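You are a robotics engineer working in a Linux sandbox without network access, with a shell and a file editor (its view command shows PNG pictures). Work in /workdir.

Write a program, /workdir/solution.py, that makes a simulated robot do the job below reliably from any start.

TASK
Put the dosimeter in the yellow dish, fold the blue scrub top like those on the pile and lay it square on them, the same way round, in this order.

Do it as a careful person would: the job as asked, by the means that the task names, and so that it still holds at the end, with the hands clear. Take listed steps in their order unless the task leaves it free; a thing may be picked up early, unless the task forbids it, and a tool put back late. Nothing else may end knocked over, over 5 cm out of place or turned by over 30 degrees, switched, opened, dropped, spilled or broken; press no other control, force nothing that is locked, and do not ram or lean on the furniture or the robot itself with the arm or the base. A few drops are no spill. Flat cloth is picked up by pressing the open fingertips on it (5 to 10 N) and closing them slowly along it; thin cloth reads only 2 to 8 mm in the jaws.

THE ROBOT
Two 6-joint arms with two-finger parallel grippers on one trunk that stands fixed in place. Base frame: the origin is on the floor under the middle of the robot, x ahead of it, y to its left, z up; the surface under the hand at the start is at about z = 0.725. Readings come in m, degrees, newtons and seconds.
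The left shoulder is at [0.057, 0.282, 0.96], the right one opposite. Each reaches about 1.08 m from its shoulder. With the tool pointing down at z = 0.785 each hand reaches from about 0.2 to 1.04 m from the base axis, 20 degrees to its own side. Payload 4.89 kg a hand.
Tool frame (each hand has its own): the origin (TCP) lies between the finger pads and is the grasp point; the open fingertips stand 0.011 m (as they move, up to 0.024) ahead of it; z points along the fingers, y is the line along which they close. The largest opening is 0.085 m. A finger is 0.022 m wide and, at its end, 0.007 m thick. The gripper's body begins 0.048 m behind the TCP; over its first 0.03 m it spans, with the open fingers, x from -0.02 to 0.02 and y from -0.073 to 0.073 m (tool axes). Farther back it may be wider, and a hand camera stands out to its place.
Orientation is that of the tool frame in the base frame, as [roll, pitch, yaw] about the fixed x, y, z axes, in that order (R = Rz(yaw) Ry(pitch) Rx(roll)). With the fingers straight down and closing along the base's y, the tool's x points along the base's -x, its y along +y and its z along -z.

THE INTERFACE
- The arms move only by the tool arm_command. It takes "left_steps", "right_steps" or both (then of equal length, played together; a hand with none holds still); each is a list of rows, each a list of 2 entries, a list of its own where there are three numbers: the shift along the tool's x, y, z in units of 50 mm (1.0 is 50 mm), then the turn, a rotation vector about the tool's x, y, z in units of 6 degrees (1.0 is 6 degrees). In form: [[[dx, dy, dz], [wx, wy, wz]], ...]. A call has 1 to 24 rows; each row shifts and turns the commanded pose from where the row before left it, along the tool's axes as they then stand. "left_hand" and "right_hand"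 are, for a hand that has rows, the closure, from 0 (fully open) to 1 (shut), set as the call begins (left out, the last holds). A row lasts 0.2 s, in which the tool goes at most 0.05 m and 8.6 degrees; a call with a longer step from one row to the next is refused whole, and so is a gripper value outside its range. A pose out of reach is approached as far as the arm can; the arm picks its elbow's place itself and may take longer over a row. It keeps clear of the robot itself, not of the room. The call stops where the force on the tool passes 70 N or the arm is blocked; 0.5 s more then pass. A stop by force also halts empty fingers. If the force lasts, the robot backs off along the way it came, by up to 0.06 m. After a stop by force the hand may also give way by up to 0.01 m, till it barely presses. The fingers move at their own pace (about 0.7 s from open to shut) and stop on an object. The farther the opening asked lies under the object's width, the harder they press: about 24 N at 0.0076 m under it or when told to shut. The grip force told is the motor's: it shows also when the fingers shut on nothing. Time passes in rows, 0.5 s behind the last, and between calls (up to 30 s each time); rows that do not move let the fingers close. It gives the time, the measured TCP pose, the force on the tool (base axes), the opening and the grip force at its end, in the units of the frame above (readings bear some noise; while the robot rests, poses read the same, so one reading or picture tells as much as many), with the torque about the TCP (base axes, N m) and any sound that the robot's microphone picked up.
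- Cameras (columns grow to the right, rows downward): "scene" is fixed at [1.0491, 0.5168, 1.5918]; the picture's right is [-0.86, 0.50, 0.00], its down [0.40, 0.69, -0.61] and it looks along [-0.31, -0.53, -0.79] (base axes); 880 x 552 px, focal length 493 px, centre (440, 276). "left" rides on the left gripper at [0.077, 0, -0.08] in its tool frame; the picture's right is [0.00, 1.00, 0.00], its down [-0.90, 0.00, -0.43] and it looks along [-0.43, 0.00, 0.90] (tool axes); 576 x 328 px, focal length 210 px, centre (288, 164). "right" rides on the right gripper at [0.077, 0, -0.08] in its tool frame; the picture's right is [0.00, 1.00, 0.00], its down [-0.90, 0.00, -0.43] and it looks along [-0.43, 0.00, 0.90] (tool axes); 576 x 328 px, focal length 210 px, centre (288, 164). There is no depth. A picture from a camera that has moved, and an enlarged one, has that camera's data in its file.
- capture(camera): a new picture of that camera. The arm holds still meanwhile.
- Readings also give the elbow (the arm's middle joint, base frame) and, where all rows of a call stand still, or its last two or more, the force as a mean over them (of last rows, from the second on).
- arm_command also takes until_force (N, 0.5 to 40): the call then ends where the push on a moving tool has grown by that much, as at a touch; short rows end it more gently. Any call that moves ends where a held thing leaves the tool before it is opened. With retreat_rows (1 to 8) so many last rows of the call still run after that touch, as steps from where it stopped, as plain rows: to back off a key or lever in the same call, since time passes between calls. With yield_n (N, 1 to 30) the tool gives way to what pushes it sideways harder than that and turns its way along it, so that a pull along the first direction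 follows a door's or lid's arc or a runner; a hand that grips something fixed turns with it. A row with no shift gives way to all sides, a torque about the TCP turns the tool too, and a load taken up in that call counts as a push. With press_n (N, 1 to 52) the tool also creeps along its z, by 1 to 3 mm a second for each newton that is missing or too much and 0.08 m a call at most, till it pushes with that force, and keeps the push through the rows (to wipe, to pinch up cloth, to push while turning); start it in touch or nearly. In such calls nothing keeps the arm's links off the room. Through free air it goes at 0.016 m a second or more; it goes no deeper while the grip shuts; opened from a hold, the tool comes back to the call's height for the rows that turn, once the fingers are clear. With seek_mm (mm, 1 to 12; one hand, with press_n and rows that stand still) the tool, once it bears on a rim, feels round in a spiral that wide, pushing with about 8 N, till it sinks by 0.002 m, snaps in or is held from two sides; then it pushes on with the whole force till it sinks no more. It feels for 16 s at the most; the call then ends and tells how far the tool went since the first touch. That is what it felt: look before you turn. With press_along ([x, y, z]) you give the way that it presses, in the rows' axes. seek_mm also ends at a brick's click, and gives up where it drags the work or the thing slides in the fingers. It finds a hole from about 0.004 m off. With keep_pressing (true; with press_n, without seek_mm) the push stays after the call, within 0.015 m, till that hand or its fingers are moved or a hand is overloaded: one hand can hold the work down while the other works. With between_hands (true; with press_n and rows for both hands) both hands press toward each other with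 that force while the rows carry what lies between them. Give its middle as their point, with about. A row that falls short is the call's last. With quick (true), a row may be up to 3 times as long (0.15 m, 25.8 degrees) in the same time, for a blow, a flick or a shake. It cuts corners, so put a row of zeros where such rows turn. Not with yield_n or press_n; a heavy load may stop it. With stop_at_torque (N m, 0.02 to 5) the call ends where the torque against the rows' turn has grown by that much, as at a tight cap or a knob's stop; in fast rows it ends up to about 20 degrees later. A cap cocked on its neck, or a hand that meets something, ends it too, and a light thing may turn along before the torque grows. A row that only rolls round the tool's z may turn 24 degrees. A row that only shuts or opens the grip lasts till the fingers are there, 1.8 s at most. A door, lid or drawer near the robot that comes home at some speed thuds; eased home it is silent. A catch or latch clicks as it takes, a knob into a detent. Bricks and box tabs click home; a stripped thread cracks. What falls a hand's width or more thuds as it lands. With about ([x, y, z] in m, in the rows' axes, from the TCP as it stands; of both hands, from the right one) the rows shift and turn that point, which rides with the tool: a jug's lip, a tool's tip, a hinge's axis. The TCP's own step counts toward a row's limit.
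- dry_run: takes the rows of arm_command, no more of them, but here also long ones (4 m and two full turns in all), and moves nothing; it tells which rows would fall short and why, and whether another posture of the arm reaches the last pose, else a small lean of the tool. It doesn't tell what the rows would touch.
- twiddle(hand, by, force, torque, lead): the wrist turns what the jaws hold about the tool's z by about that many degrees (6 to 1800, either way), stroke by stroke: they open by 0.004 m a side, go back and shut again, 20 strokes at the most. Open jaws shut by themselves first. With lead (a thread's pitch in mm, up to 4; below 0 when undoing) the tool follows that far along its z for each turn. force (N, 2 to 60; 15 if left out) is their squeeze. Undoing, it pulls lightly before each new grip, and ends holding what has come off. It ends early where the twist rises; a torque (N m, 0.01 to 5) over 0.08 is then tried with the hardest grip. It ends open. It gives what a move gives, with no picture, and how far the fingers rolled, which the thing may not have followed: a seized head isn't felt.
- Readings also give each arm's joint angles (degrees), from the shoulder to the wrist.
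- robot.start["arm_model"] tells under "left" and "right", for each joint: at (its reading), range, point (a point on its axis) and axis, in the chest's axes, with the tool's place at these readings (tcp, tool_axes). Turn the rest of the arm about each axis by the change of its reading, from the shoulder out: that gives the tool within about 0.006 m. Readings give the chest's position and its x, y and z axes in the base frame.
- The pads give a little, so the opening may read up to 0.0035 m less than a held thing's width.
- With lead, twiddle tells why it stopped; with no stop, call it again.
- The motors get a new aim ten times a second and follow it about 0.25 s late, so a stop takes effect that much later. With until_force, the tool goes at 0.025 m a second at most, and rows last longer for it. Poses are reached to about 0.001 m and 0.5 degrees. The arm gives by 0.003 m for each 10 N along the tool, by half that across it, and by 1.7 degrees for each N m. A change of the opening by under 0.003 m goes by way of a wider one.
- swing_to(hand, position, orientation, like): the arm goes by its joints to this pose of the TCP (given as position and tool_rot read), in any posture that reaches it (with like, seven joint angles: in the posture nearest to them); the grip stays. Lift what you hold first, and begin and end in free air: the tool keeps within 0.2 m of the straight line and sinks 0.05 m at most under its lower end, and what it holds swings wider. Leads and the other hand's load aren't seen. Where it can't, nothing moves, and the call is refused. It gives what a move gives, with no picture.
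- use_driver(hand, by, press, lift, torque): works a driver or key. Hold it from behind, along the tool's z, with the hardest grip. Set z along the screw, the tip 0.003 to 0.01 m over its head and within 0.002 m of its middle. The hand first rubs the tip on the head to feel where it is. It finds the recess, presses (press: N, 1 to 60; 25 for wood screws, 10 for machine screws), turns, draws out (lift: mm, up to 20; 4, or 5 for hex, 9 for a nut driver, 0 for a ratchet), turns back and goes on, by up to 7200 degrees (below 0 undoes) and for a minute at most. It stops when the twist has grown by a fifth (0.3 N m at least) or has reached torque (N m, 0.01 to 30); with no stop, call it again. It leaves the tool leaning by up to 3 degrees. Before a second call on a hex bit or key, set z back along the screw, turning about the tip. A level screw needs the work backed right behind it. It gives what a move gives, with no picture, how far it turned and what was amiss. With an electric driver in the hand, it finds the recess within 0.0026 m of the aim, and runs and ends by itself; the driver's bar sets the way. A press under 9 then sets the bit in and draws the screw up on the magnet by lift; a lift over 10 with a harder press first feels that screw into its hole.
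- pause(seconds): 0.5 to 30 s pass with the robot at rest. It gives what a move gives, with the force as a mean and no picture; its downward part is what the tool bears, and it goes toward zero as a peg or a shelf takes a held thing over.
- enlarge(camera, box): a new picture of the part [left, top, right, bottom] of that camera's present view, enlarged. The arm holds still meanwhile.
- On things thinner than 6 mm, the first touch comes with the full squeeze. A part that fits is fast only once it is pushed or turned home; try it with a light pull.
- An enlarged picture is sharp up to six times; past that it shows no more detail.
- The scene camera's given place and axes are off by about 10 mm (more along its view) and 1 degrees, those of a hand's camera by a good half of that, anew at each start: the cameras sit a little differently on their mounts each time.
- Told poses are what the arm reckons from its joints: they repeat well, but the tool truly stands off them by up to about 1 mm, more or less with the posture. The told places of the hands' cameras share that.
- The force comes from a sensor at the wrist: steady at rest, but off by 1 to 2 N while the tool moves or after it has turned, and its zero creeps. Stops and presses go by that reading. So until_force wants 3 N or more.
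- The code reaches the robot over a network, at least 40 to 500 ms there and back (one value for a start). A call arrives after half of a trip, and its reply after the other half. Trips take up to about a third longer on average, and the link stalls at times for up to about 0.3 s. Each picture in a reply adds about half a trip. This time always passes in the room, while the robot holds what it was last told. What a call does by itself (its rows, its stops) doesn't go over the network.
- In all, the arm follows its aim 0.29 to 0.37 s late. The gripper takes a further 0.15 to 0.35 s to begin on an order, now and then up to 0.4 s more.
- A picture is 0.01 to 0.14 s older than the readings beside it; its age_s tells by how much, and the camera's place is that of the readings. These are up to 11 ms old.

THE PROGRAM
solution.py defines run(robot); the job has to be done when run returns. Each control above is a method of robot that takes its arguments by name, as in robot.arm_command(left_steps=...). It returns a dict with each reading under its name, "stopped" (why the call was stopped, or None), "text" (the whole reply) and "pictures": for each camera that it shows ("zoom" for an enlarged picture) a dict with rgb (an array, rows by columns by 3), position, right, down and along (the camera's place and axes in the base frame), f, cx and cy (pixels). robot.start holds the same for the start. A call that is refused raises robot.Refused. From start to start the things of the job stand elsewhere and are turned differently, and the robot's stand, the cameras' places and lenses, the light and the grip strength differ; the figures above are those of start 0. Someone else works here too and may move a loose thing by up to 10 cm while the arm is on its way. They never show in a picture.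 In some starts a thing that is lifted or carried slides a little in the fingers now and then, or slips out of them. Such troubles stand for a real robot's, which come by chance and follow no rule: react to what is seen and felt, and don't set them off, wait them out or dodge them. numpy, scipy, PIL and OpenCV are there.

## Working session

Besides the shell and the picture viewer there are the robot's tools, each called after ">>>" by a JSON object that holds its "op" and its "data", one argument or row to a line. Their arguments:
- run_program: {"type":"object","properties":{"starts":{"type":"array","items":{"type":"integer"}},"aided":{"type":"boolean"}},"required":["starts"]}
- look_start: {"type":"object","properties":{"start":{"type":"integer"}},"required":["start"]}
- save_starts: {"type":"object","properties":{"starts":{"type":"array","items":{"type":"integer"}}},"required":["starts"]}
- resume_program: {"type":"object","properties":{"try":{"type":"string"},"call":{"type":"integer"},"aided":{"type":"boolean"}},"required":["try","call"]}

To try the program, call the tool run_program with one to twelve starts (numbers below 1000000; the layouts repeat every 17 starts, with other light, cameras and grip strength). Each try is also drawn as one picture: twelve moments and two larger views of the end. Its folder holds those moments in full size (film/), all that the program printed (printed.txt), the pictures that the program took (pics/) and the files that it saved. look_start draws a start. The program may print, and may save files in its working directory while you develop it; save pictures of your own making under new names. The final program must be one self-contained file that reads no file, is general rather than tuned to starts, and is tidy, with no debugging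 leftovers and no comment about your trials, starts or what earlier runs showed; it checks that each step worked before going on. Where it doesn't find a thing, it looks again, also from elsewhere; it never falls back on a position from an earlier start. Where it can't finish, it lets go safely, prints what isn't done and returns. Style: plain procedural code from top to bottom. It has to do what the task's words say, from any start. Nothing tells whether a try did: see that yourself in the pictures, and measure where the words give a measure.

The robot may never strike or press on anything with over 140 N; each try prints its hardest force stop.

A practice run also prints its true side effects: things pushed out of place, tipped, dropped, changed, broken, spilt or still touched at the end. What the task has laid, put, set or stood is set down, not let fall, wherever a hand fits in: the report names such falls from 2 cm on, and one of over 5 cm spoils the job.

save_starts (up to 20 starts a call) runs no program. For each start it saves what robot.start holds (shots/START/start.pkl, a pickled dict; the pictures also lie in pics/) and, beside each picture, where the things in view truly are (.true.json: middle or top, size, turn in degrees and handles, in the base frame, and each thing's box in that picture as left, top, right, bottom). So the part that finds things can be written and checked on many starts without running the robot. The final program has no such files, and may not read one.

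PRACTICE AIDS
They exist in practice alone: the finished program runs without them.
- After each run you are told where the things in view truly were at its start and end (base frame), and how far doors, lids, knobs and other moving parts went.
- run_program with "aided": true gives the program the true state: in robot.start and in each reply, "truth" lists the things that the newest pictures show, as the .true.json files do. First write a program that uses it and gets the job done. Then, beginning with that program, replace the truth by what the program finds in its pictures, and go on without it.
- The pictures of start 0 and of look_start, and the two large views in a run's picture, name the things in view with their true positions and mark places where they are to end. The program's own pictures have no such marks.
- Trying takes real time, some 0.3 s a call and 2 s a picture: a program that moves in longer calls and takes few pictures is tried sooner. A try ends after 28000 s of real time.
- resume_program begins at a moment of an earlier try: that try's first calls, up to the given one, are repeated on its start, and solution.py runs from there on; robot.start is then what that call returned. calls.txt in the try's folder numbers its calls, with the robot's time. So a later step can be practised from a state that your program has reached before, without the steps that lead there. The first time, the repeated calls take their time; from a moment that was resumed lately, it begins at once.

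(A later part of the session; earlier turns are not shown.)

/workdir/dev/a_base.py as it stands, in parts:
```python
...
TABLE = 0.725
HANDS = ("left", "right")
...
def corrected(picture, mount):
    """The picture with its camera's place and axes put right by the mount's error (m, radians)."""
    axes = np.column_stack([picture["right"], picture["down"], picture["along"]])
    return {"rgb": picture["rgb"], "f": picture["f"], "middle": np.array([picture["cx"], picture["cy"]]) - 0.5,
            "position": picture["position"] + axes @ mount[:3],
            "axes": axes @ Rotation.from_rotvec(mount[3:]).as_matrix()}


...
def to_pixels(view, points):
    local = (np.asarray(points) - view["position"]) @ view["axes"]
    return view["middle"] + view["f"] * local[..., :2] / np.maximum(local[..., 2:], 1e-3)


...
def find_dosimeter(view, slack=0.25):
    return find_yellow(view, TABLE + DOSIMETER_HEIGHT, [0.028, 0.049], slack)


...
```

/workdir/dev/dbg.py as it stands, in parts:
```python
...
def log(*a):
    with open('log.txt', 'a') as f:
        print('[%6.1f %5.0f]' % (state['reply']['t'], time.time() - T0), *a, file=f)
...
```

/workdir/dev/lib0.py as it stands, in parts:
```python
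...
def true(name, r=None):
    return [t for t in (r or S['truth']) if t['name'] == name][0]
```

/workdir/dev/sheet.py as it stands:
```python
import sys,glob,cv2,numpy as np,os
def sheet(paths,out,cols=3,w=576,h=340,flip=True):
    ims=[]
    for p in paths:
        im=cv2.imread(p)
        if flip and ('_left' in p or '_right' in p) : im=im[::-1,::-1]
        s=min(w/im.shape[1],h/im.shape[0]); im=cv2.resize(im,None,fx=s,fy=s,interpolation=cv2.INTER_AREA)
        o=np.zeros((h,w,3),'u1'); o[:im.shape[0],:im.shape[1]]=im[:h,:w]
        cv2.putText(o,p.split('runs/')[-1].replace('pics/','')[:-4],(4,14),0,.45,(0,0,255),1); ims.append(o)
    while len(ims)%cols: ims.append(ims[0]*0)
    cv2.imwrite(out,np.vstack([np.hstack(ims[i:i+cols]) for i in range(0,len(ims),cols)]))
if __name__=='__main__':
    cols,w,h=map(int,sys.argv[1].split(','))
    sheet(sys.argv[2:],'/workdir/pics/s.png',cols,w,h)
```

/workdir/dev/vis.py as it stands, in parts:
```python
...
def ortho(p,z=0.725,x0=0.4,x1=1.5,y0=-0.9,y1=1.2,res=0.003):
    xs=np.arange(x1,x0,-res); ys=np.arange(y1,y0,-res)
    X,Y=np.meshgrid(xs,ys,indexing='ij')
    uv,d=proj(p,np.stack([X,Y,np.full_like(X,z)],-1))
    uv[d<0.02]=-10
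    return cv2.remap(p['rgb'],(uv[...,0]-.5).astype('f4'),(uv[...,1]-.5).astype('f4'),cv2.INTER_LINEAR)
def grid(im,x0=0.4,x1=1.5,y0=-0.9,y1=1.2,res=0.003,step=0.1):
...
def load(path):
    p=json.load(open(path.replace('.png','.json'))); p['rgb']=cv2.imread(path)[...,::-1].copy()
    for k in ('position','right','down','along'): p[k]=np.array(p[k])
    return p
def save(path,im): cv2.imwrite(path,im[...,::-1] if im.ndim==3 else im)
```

View /workdir/pics/s.png

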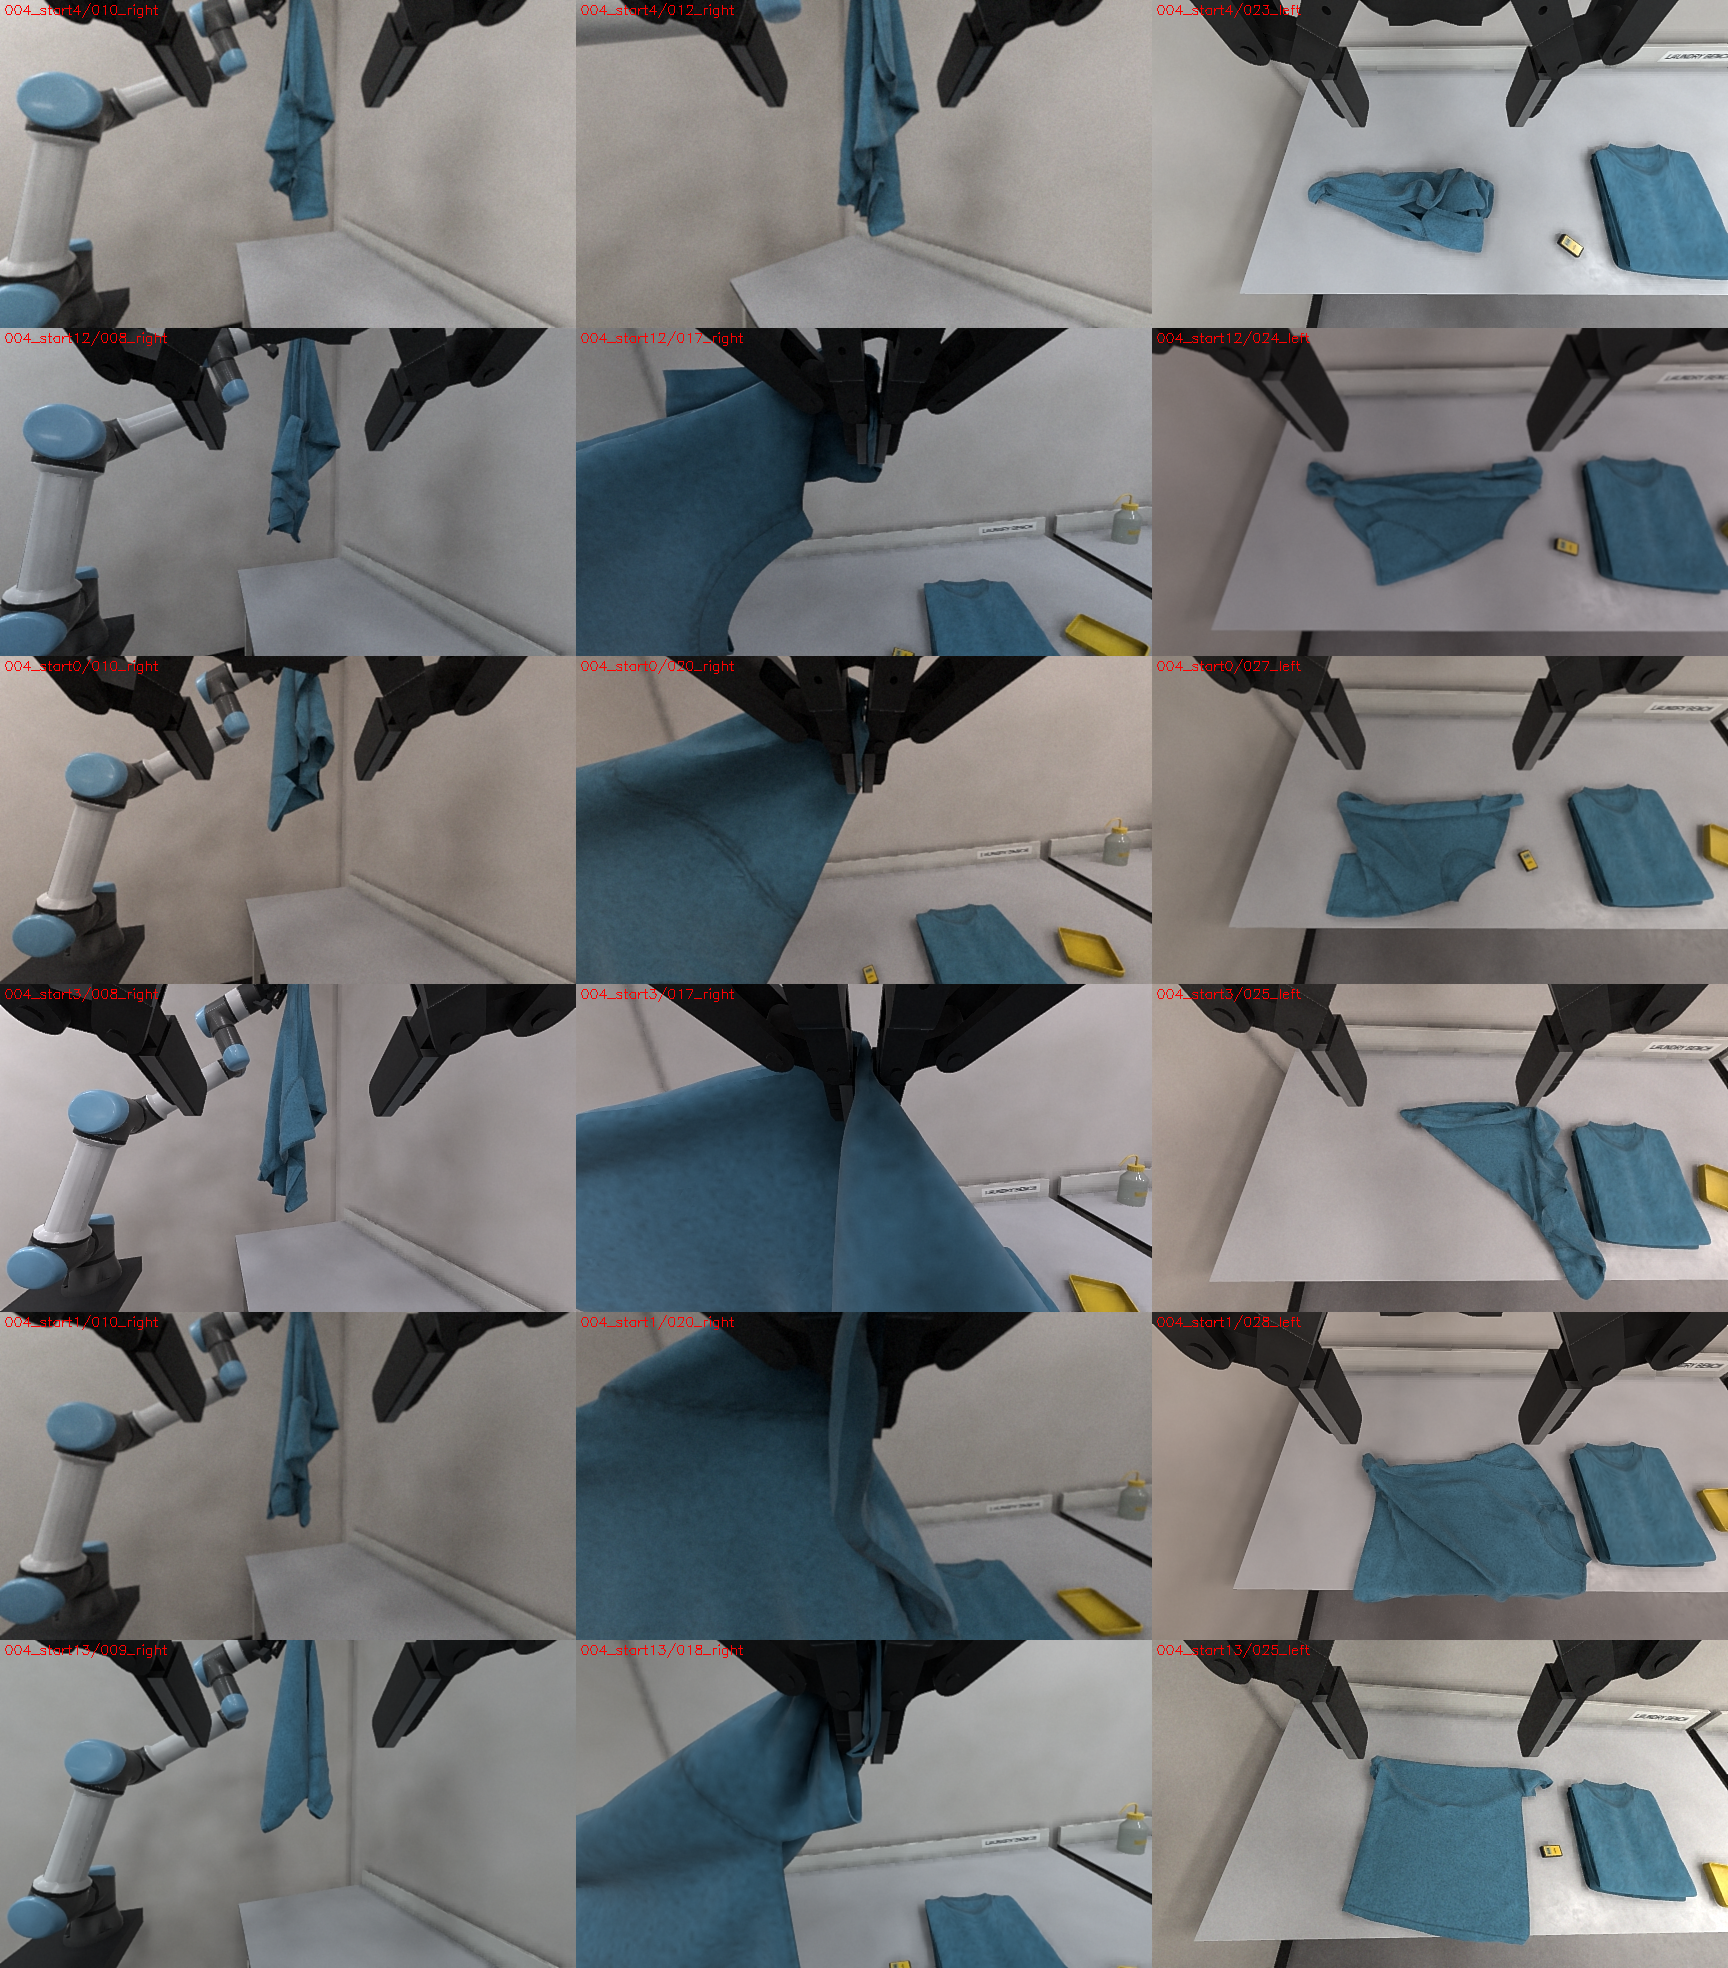

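```bash
cd /workdir/dev; python3 - <<'E'
from vis import *
import glob,re
ims=[]
for s,y0 in [(12,0.0),(0,-0.1),(1,-0.15),(13,-0.45)]:
    f=sorted(glob.glob(f'../runs/004_start{s}/pics/*left.png'))[-1]
    kw=dict(x0=0.5,x1=1.1,y0=y0,y1=y0+0.9,res=0.001)
    im=grid(ortho(load(f),0.728,**kw),**kw)
    l=[x for x in open(f'../runs/004_start{s}/log.txt') if 'pic' in x and '([[' in x][-1]
    t=eval(l[l.index('([['):])
    for p in t[0]+[t[1]]: cv2.circle(im,(int((y0+.9-p[1])*1000),int((1.1-p[0])*1000)),4,(255,0,0),-1)
    ims.append(np.clip(im*1.3,0,255).astype('u1'))
save('../pics/s.png',np.vstack([np.hstack(ims[:2]),np.hstack(ims[2:])]))
E
cd ..; cp pics/s.png pics/s2.png; python3 dev/sheet.py 2,880,552 $(ls runs/004_start13/pics/*scene.png | tail -1) $(ls runs/004_start1/pics/*scene.png | tail -1) $(ls runs/004_start12/pics/*scene.png | tail -2)
```

```text
(no output)
```

View /workdir/pics/s2.png

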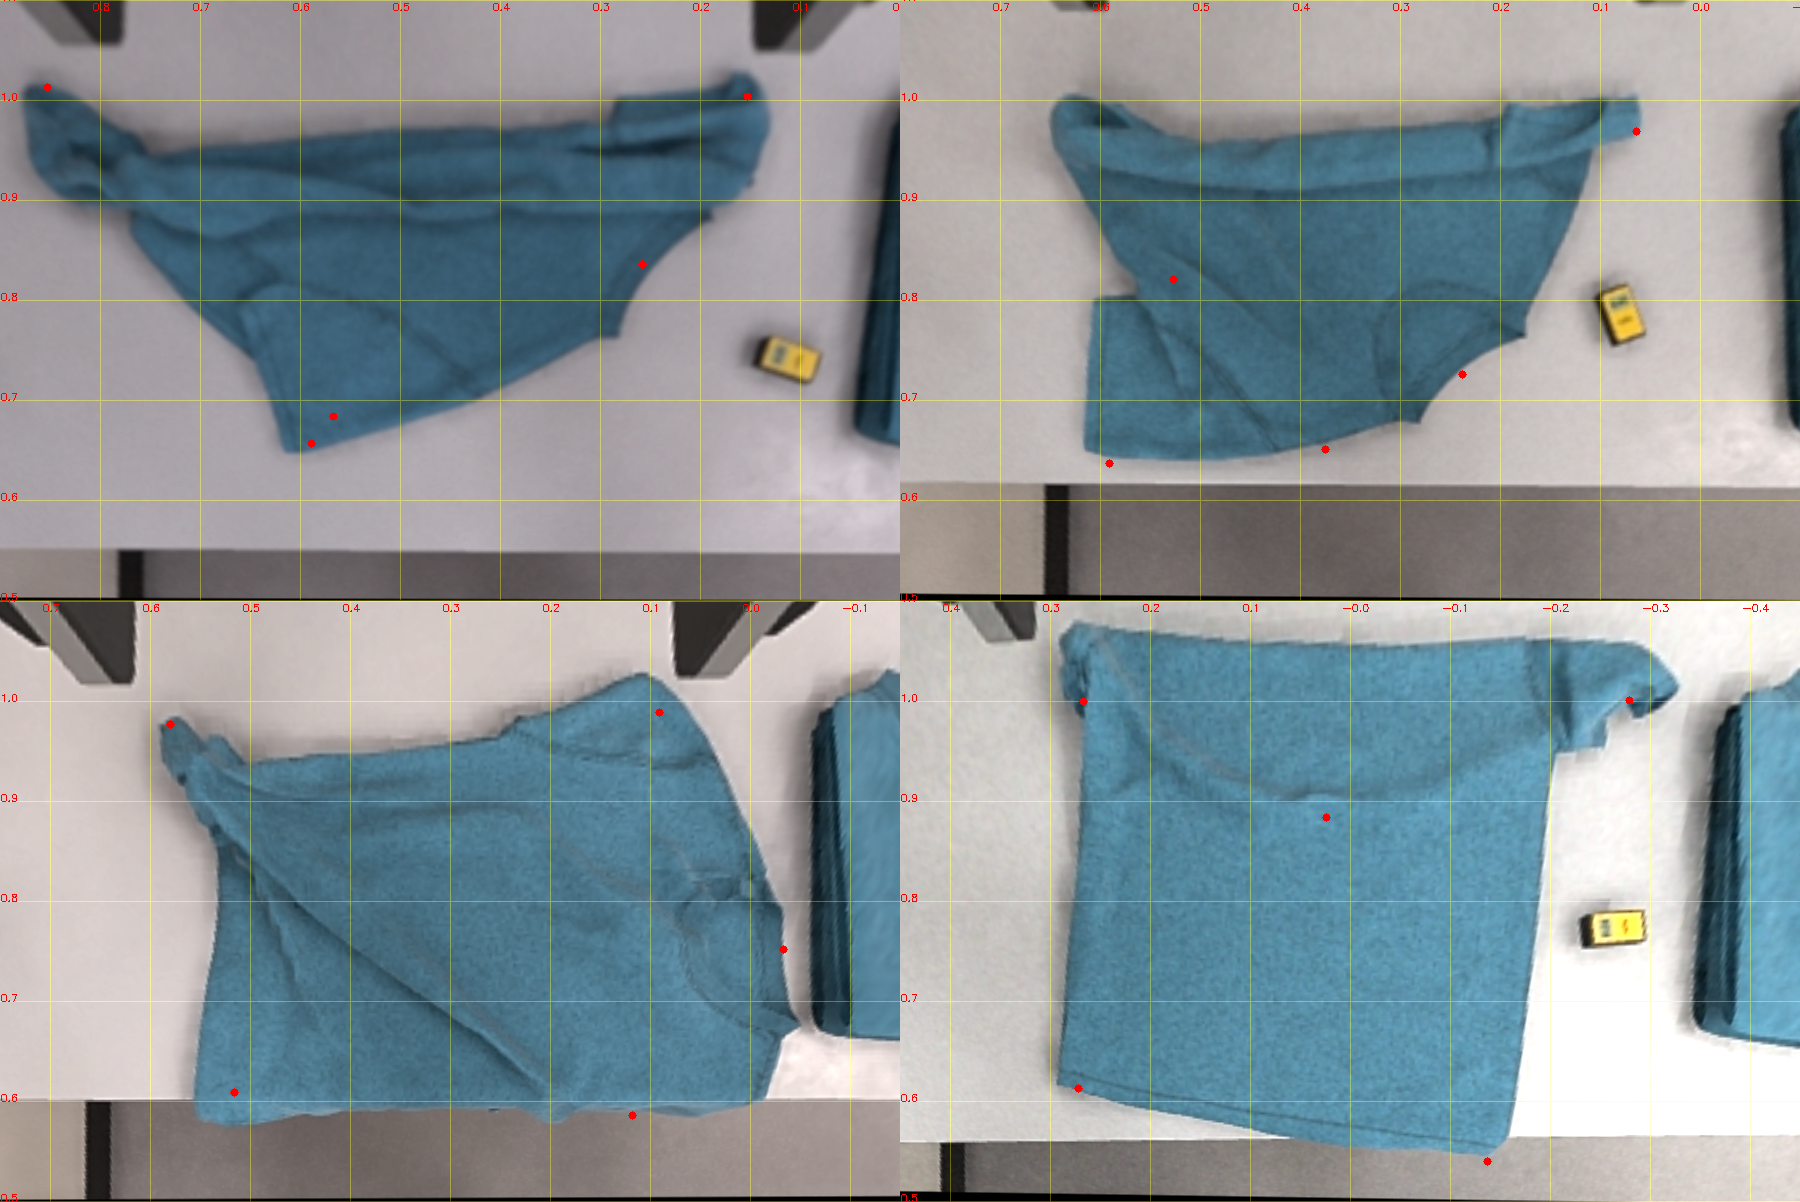

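View /workdir/pics/s.png

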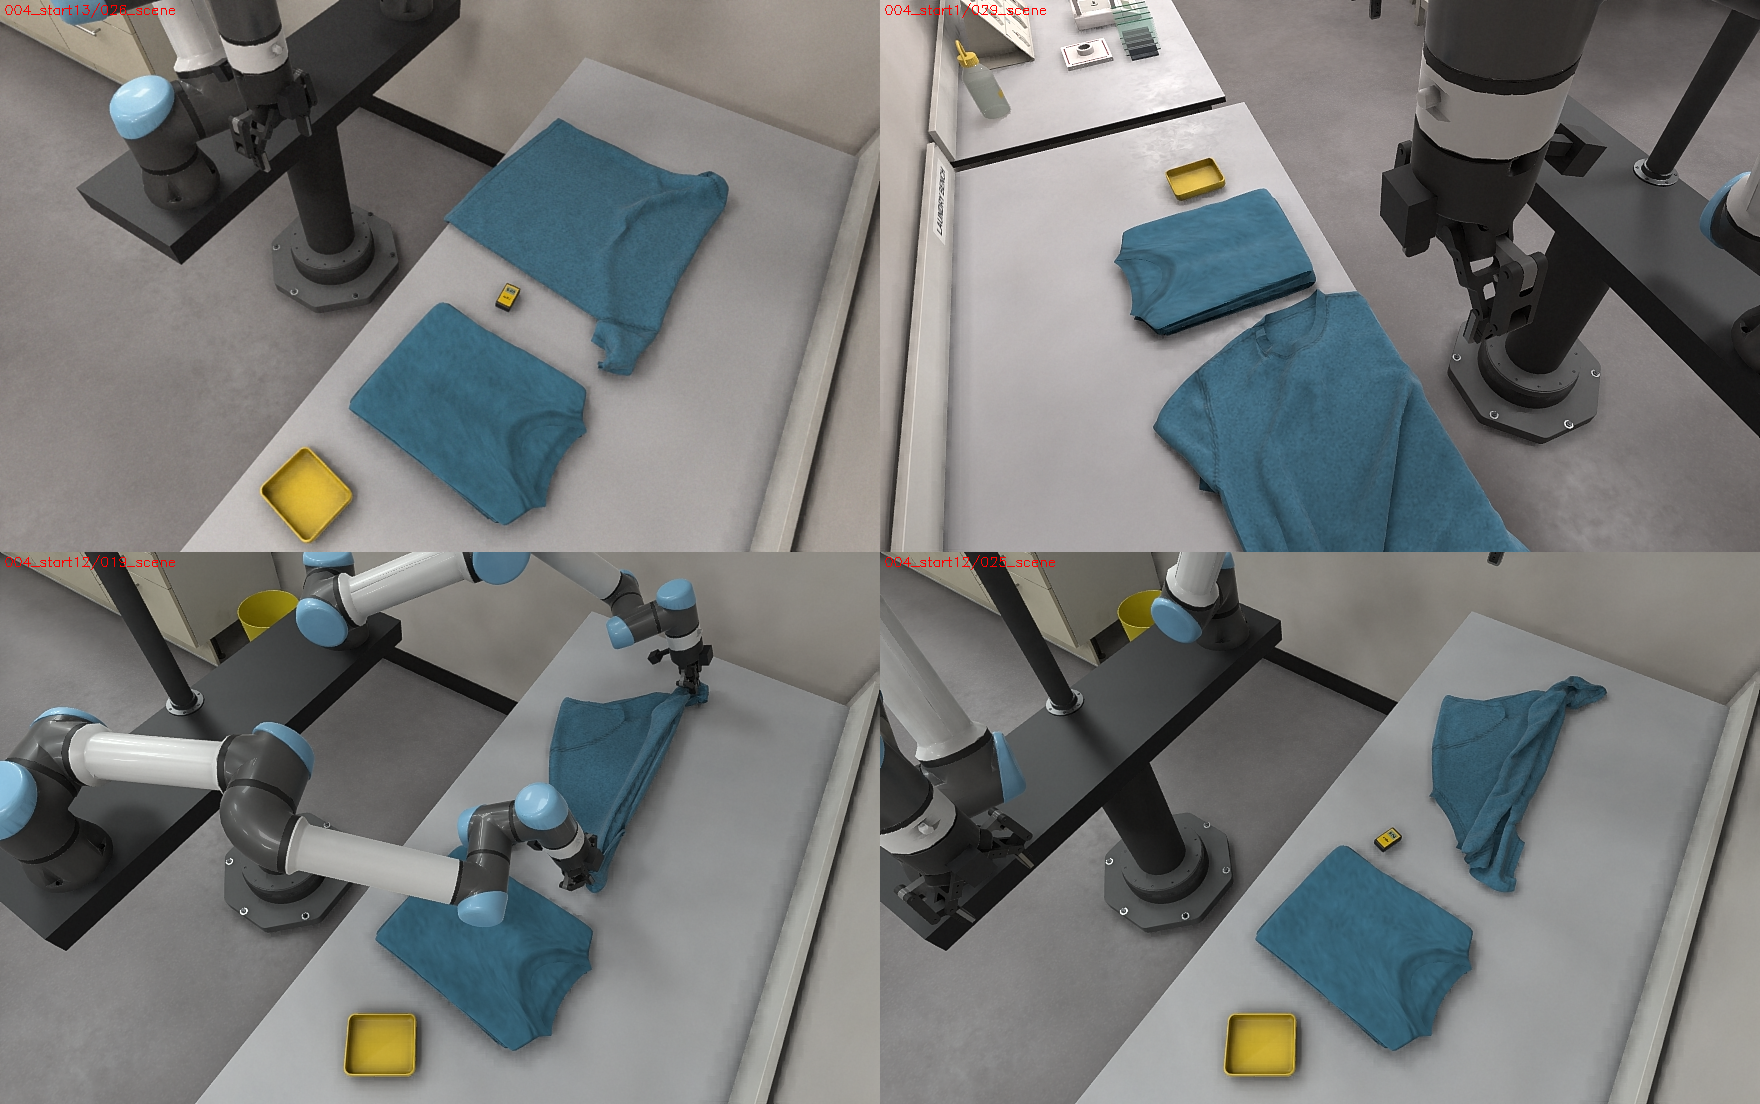

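```bash
cd /workdir/dev
python3 - <<'E'
import sys,glob,re; sys.path.insert(0,'/workdir')
from solution import *
import vis
for s in [0,1,2,3,5,7,9,11,12,13,14,16]:
    t=json.load(open(f'/workdir/shots/{s}/pics/000_scene.true.json'))['things']
    c=np.array([x for x in t if x['name']=='dosimeter'][0]['centre'])
    out=[]
    for h in HANDS:
        obs=[]
        for f in sorted(glob.glob(f'../runs/003_start{s}/pics/*_{h}.png'))[1:]:
            p=vis.load(f); v=corrected(p,np.zeros(6)); d=find_dosimeter(v,0.15)
            if d: obs.append((p,to_pixels(v,np.append(d['centre'],0.742))))
        def res(x):
            return np.concatenate([(to_pixels(corrected(p,x[:6]),np.append(x[6:],0.742))-uv)/0.4 for p,uv in obs]+[x[:3]/0.006,x[3:6]/0.01])
        r=least_squares(res,np.r_[np.zeros(6),c[:2]],x_scale=0.01)
        sd=np.sqrt(np.diag(np.linalg.inv(r.jac.T@r.jac)))
        out.append(f"{len(obs)} t{(r.x[:3]*1e3).round()} r{np.degrees(r.x[3:6]).round(1)} err{((r.x[6:]-c[:2])*1e3).round(1)} rms {np.sqrt(np.mean(r.fun[:-6]**2))*0.4:.2f}")
    print(s,*out)
print(sd[:3]*1e3,np.degrees(sd[3:6]))
E
```

```text
0 4 t[-0. -5. -3.] r[-0.1  0.  -0.2] err[0.5 0.3] rms 0.15 6 t[ -2.  -0. -11.] r[-0.1  0.  -0.3] err[-0.9  1. ] rms 0.17
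1 6 t[0. 6. 4.] r[-0.2 -0.2  0. ] err[ 0.4 -0.3] rms 0.14 6 t[ 0. -3. 11.] r[ 0.4  0.  -0. ] err[ 1.  -0.4] rms 0.14
2 6 t[-2.  1. -5.] r[-0.2  0.3  0.6] err[0.4 1. ] rms 0.08 4 t[ 1. -2.  2.] r[ 0.2 -0.2 -0.3] err[1.  0.5] rms 0.04
3 4 t[ 1. -1. -1.] r[-0.  -0.1 -0.1] err[0.6 0.1] rms 0.07 5 t[1. 5. 8.] r[-0.9 -0.4 -0.1] err[0.9 0.1] rms 0.08
5 3 t[ 0.  1. -5.] r[ 0. -0.  0.] err[0.8 0.1] rms 0.07 6 t[  1. -11.   1.] r[ 0.3  0.2 -0.2] err[ 1.4 -0.9] rms 0.11
7 6 t[-1. -1. -4.] r[-0.2 -0.   0.1] err[-0.2  0.2] rms 0.09 5 t[-0. -5. -8.] r[-0.1 -0.1 -0.5] err[-0.5  0.5] rms 0.08
9 6 t[-2. -1. -1.] r[-0.1 -0.1 -0.1] err[ 0.3 -0.7] rms 0.12 4 t[ 4.  3. -4.] r[-0.   0.2 -0.1] err[ 0.6 -1.1] rms 0.05
11 6 t[  2.  -2. -12.] r[-0.5 -0.2  0.5] err[0.3 1. ] rms 0.10 6 t[-5.  1. -5.] r[ 0.  -0.5 -0.4] err[0.1 1.1] rms 0.07
12 3 t[-0.  4. 14.] r[-0.2  0.  -0. ] err[-0.1 -1.1] rms 0.15 4 t[ 5. -2. -9.] r[ 0.1 -0.3 -0.4] err[-0.  -1.3] rms 0.07
13 5 t[ 1. -2. -1.] r[0.1 0.2 0.6] err[-0.4  0.5] rms 0.10 5 t[ 2. -6.  6.] r[-0.3  0.1 -0.1] err[-0.5  0.6] rms 0.07
14 5 t[ 5.  1. -3.] r[0.4 0.1 0.3] err[0.  0.5] rms 0.07 5 t[-1. -3.  2.] r[0.2 0.4 0.3] err[ 0.  -1.2] rms 0.11
16 5 t[ 4.  1. -0.] r[ 0.  -0.5 -0.3] err[0.1 0.5] rms 0.10 6 t[-3. -2. -7.] r[ 0.  -0.2  0.1] err[-0.2  0.6] rms 0.09
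[0.68298609 0.99624963 0.79316933] [0.19365429 0.11116621 0.13329066]
```

```bash
cd /workdir; ls; ls dev runs; cat dev/a_base.py
```

```text
dev
pics
runs
shots
solution.py
start0
dev:
a_base.py
dbg.py
e1.py
e2.py
e3.py
lib0.py
mock.py
sheet.py
vis.py

runs:
002_start4
003_start0
003_start1
003_start11
003_start12
003_start13
003_start14
003_start16
003_start2
003_start3
003_start5
003_start7
003_start9
004_start0
004_start1
004_start12
004_start13
004_start3
004_start4
"""Put the dosimeter in the dish, then spread, fold and pile the scrub top.

A hand's pose is six numbers: the TCP's x, y, z, the lean of the fingers away from straight
down (degrees toward +x and toward +y) and the yaw (degrees; 0 closes along y, camera behind).
"""
import cv2
import numpy as np
from scipy import ndimage
from scipy.optimize import least_squares
from scipy.spatial.transform import Rotation

TABLE = 0.725
HANDS = ("left", "right")
SIDE = {"left": 1, "right": -1}
OTHER = {"left": "right", "right": "left"}
FOOT = {"left": np.array([0.06, 0.42]), "right": np.array([0.06, -0.42])}
SHOULDER_Z, UPPER_ARM, FOREARM, WRIST_OFFSET, WRIST_LINK, TOOL_LENGTH = 0.96, 0.425, 0.392, 0.134, 0.1, 0.242
FULL_OPENING = 0.085
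DOSIMETER_HEIGHT, DISH_HEIGHT, DISH_FLOOR = 0.017, 0.022, 0.004

state = {}


class Trouble(Exception):
    """A step has not worked."""


# ---------------------------------------------------------------- geometry

def unit(degrees):
    return np.array([np.cos(np.radians(degrees)), np.sin(np.radians(degrees))])


def heading(vector):
    return float(np.degrees(np.arctan2(vector[1], vector[0])))


def wrap(degrees, period=360.0):
    return (degrees + period / 2) % period - period / 2


def length(vector):
    return float(np.linalg.norm(vector))


def make_pose(xy, z, yaw=0.0, lean=(0.0, 0.0)):
    return np.array([xy[0], xy[1], z, lean[0], lean[1], yaw], float)


def tool_axes(pose):
    lean = Rotation.from_rotvec([pose[4], -pose[3], 0.0], degrees=True)
    return (lean * Rotation.from_euler("z", pose[5], degrees=True)).as_matrix() * [-1, 1, -1]


def bearing(hand, xy):
    return heading(np.asarray(xy[:2]) - FOOT[hand])


def arm_posture(hand, pose):
    """Spare reach, wrist bend and roll, and the place of the forearm's end at this pose."""
    mirror = np.array([1, SIDE[hand], 1])
    axes = tool_axes(pose)
    x, z = axes[:, 0] * mirror, axes[:, 2] * mirror
    shoulder = np.append(FOOT["left"], SHOULDER_Z)
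    wrist = pose[:3] * mirror - TOOL_LENGTH * z - shoulder
    pan = np.arctan2(wrist[1], wrist[0]) + np.arcsin(WRIST_OFFSET / max(length(wrist[:2]), WRIST_OFFSET))
    out, across = np.array([np.cos(pan), np.sin(pan), 0]), np.array([-np.sin(pan), np.cos(pan), 0])
    pitch = np.arctan2(z @ out, -z[2])
    link = out * np.cos(pitch) + [0, 0, np.sin(pitch)]
    forearm_end = wrist - WRIST_LINK * link + WRIST_OFFSET * across
    roll = np.degrees(np.arctan2(x @ np.cross(z, link), -x @ link))
    expected = SIDE[hand] * pose[5] - np.degrees(pan)
    return {"spare": UPPER_ARM + FOREARM - length(forearm_end), "ahead": forearm_end @ out,
            "bend": np.degrees(np.arcsin(z @ across)), "roll": expected + wrap(roll - expected),
            "forearm_end": (forearm_end + shoulder) * mirror}


def reachable(hand, pose, spare=0.008):
    posture = arm_posture(hand, pose)
    camera_z = pose[2] + tool_axes(pose)[2] @ [0.077, 0, -0.08]
    return (spare < posture["spare"] < 0.6 and abs(posture["bend"]) < 66 and abs(posture["roll"]) < 168
            and posture["forearm_end"][2] > TABLE + 0.125 and camera_z > TABLE + 0.05)


def lean_to_reach(hand, pose, spare=0.015):
    """The pose with as little extra outward lean as brings it within reach."""
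    for extra in range(0, 110, 3):
        trial = pose.copy()
        trial[3:5] += extra * unit(bearing(hand, pose))
        if reachable(hand, trial, spare):
            return trial
    raise Trouble(f"the {hand} hand cannot reach {np.round(pose[:3], 2)}")


# ---------------------------------------------------------------- motion

def reading(hand, name):
    return state["reply"][f"{hand}_{name}"]


def pose_of(hand):
    axes = Rotation.from_euler("xyz", reading(hand, "tool_rot"), degrees=True).as_matrix()
    lean = np.degrees(np.arccos(np.clip(-axes[2, 2], -1, 1))) * unit(heading(axes[:, 2]))
    pose = np.concatenate([reading(hand, "position"), lean, [0.0]])
    twist = tool_axes(pose).T @ axes
    joints = reading(hand, "joint angles")
    expected = SIDE[hand] * (joints[-1] - joints[0])
    pose[5] = expected + wrap(-heading(twist[:, 0]) - expected)
    return pose


def shifted(pose, dx=0.0, dy=0.0, dz=0.0):
    return pose + [dx, dy, dz, 0, 0, 0]


def command(rows, opening=None, **options):
    arguments = {f"{hand}_steps": steps for hand, steps in rows.items()}
    for hand, width in (opening or {}).items():
        arguments[f"{hand}_hand"] = float(np.clip(1 - width / FULL_OPENING, 0, 1))
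    state["reply"] = state["robot"].arm_command(**arguments, **options)
    return state["reply"]["stopped"]


def move(ways, speed=0.24, opening=None, **options):
    """Take each named hand through its pose or list of poses; gives why it stopped short, if it did."""
    ways = {hand: np.vstack([pose_of(hand), way]) for hand, way in ways.items()}
    quick = speed > 0.245
    most_shift, most_turn = speed * 0.2, 16.0 if quick else 8.0
    samples = {hand: [way[0]] for hand, way in ways.items()}
    for leg in range(max(len(way) for way in ways.values()) - 1):
        legs = {hand: way[min(leg + 1, len(way) - 1)] - samples[hand][-1] for hand, way in ways.items()}
        count = int(np.ceil(max(max(length(d[:3]) / most_shift, (length(d[3:5]) + abs(d[5])) / most_turn, 1)
                                for d in legs.values())))
        for hand, difference in legs.items():
            begin = samples[hand][-1]
            samples[hand] += [begin + difference * (k + 1) / count for k in range(count)]
    rows = {hand: [] for hand in ways}
    for hand, poses in samples.items():
        frames = [tool_axes(pose) for pose in poses]
        for k in range(len(poses) - 1):
            shift = frames[k].T @ (poses[k + 1][:3] - poses[k][:3])
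            turn = Rotation.from_matrix(frames[k].T @ frames[k + 1]).as_rotvec(degrees=True)
            rows[hand].append([(shift / 0.05).tolist(), (turn / 6).tolist()])
    if quick:
        options["quick"] = True
    for first in range(0, max(len(steps) for steps in rows.values()), 24):
        stopped = command({hand: steps[first:first + 24] for hand, steps in rows.items()},
                          opening if first == 0 else None, **options)
        if stopped:
            return stopped
    return None


def set_fingers(opening, rows=1, **options):
    return command({hand: [[[0, 0, 0], [0, 0, 0]]] * rows for hand in opening}, opening, **options)


def rest_pose(hand):
    return make_pose([0.42, 0.42 * SIDE[hand]], TABLE + 0.36)


# ---------------------------------------------------------------- pictures

def corrected(picture, mount):
    """The picture with its camera's place and axes put right by the mount's error (m, radians)."""
    axes = np.column_stack([picture["right"], picture["down"], picture["along"]])
    return {"rgb": picture["rgb"], "f": picture["f"], "middle": np.array([picture["cx"], picture["cy"]]) - 0.5,
            "position": picture["position"] + axes @ mount[:3],
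            "axes": axes @ Rotation.from_rotvec(mount[3:]).as_matrix()}


def raw_picture(camera):
    return state["robot"].capture(camera=camera)["pictures"][camera]


def look(camera):
    return corrected(raw_picture(camera), state["mount"][camera])


def to_pixels(view, points):
    local = (np.asarray(points) - view["position"]) @ view["axes"]
    return view["middle"] + view["f"] * local[..., :2] / np.maximum(local[..., 2:], 1e-3)


def rays(view, pixels):
    flat = (np.asarray(pixels, float) - view["middle"]) / view["f"]
    return np.concatenate([flat, np.ones_like(flat[..., :1])], -1) @ view["axes"].T


def to_level(view, pixels, z):
    """Where the pixels' lines of sight meet the level plane at height z."""
    ray = rays(view, pixels)
    return view["position"][:2] + ray[..., :2] * (z - view["position"][2]) / np.minimum(ray[..., 2:], -1e-3)


def viewing_pose(hand, target, distance, yaw=0.0, lean=(0.0, 0.0), spot=(0.0, -0.1)):
    """A pose from which the target shows at this spot of the picture (right, down; in focal lengths)."""
    sight = np.array([-0.43, 0, 0.90]) + spot[0] * np.array([0, 1, 0]) + spot[1] * np.array([-0.90, 0, -0.43])
    offset = np.array([0.077, 0, -0.08]) + distance * sight / length(sight)
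    for extra in range(0, 90, 4):
        pose = make_pose([0, 0], 0, yaw, np.asarray(lean) + extra * unit(bearing(hand, target)))
        pose[:3] = target - tool_axes(pose) @ offset
        if reachable(hand, pose, 0.015):
            return pose
    raise Trouble(f"the {hand} hand cannot look at {np.round(target, 2)}")


def yellow_mask(rgb):
    red, green, blue = cv2.GaussianBlur(rgb, (0, 0), 0.6).astype(float).transpose(2, 0, 1)
    return np.minimum(red, green) - blue > 0.3 * red + 12


def yellow_patches(view, z):
    """The yellow patches of a picture as level rectangles at height z."""
    mask = yellow_mask(view["rgb"])
    labels, count = ndimage.label(ndimage.binary_dilation(mask, iterations=3))
    patches = []
    for label in range(1, count + 1):
        pixels = np.argwhere(mask & (labels == label))[:, ::-1]
        if len(pixels) < 25:
            continue
        centre, size, angle = cv2.minAreaRect((to_level(view, pixels, z) * 1000).astype(np.float32))
        patches.append({"centre": np.array(centre) / 1000, "size": np.sort(size) / 1000,
                        "along": angle if size[0] > size[1] else angle + 90})
    return patches


def find_yellow(view, z, size, slack):
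    """The patch on the bench that is nearest to this size, or None."""
    misfit = lambda patch: np.abs(patch["size"] / size - 1).max()
    patches = [patch for patch in yellow_patches(view, z) if misfit(patch) < slack
               and 0.5 < patch["centre"][0] < 1.15 and abs(patch["centre"][1]) < 0.98]
    return min(patches, key=misfit, default=None)


def find_dosimeter(view, slack=0.25):
    return find_yellow(view, TABLE + DOSIMETER_HEIGHT, [0.028, 0.049], slack)


def find_dish(view, slack=0.15):
    return find_yellow(view, TABLE + DISH_HEIGHT, [0.1, 0.12], slack)
```

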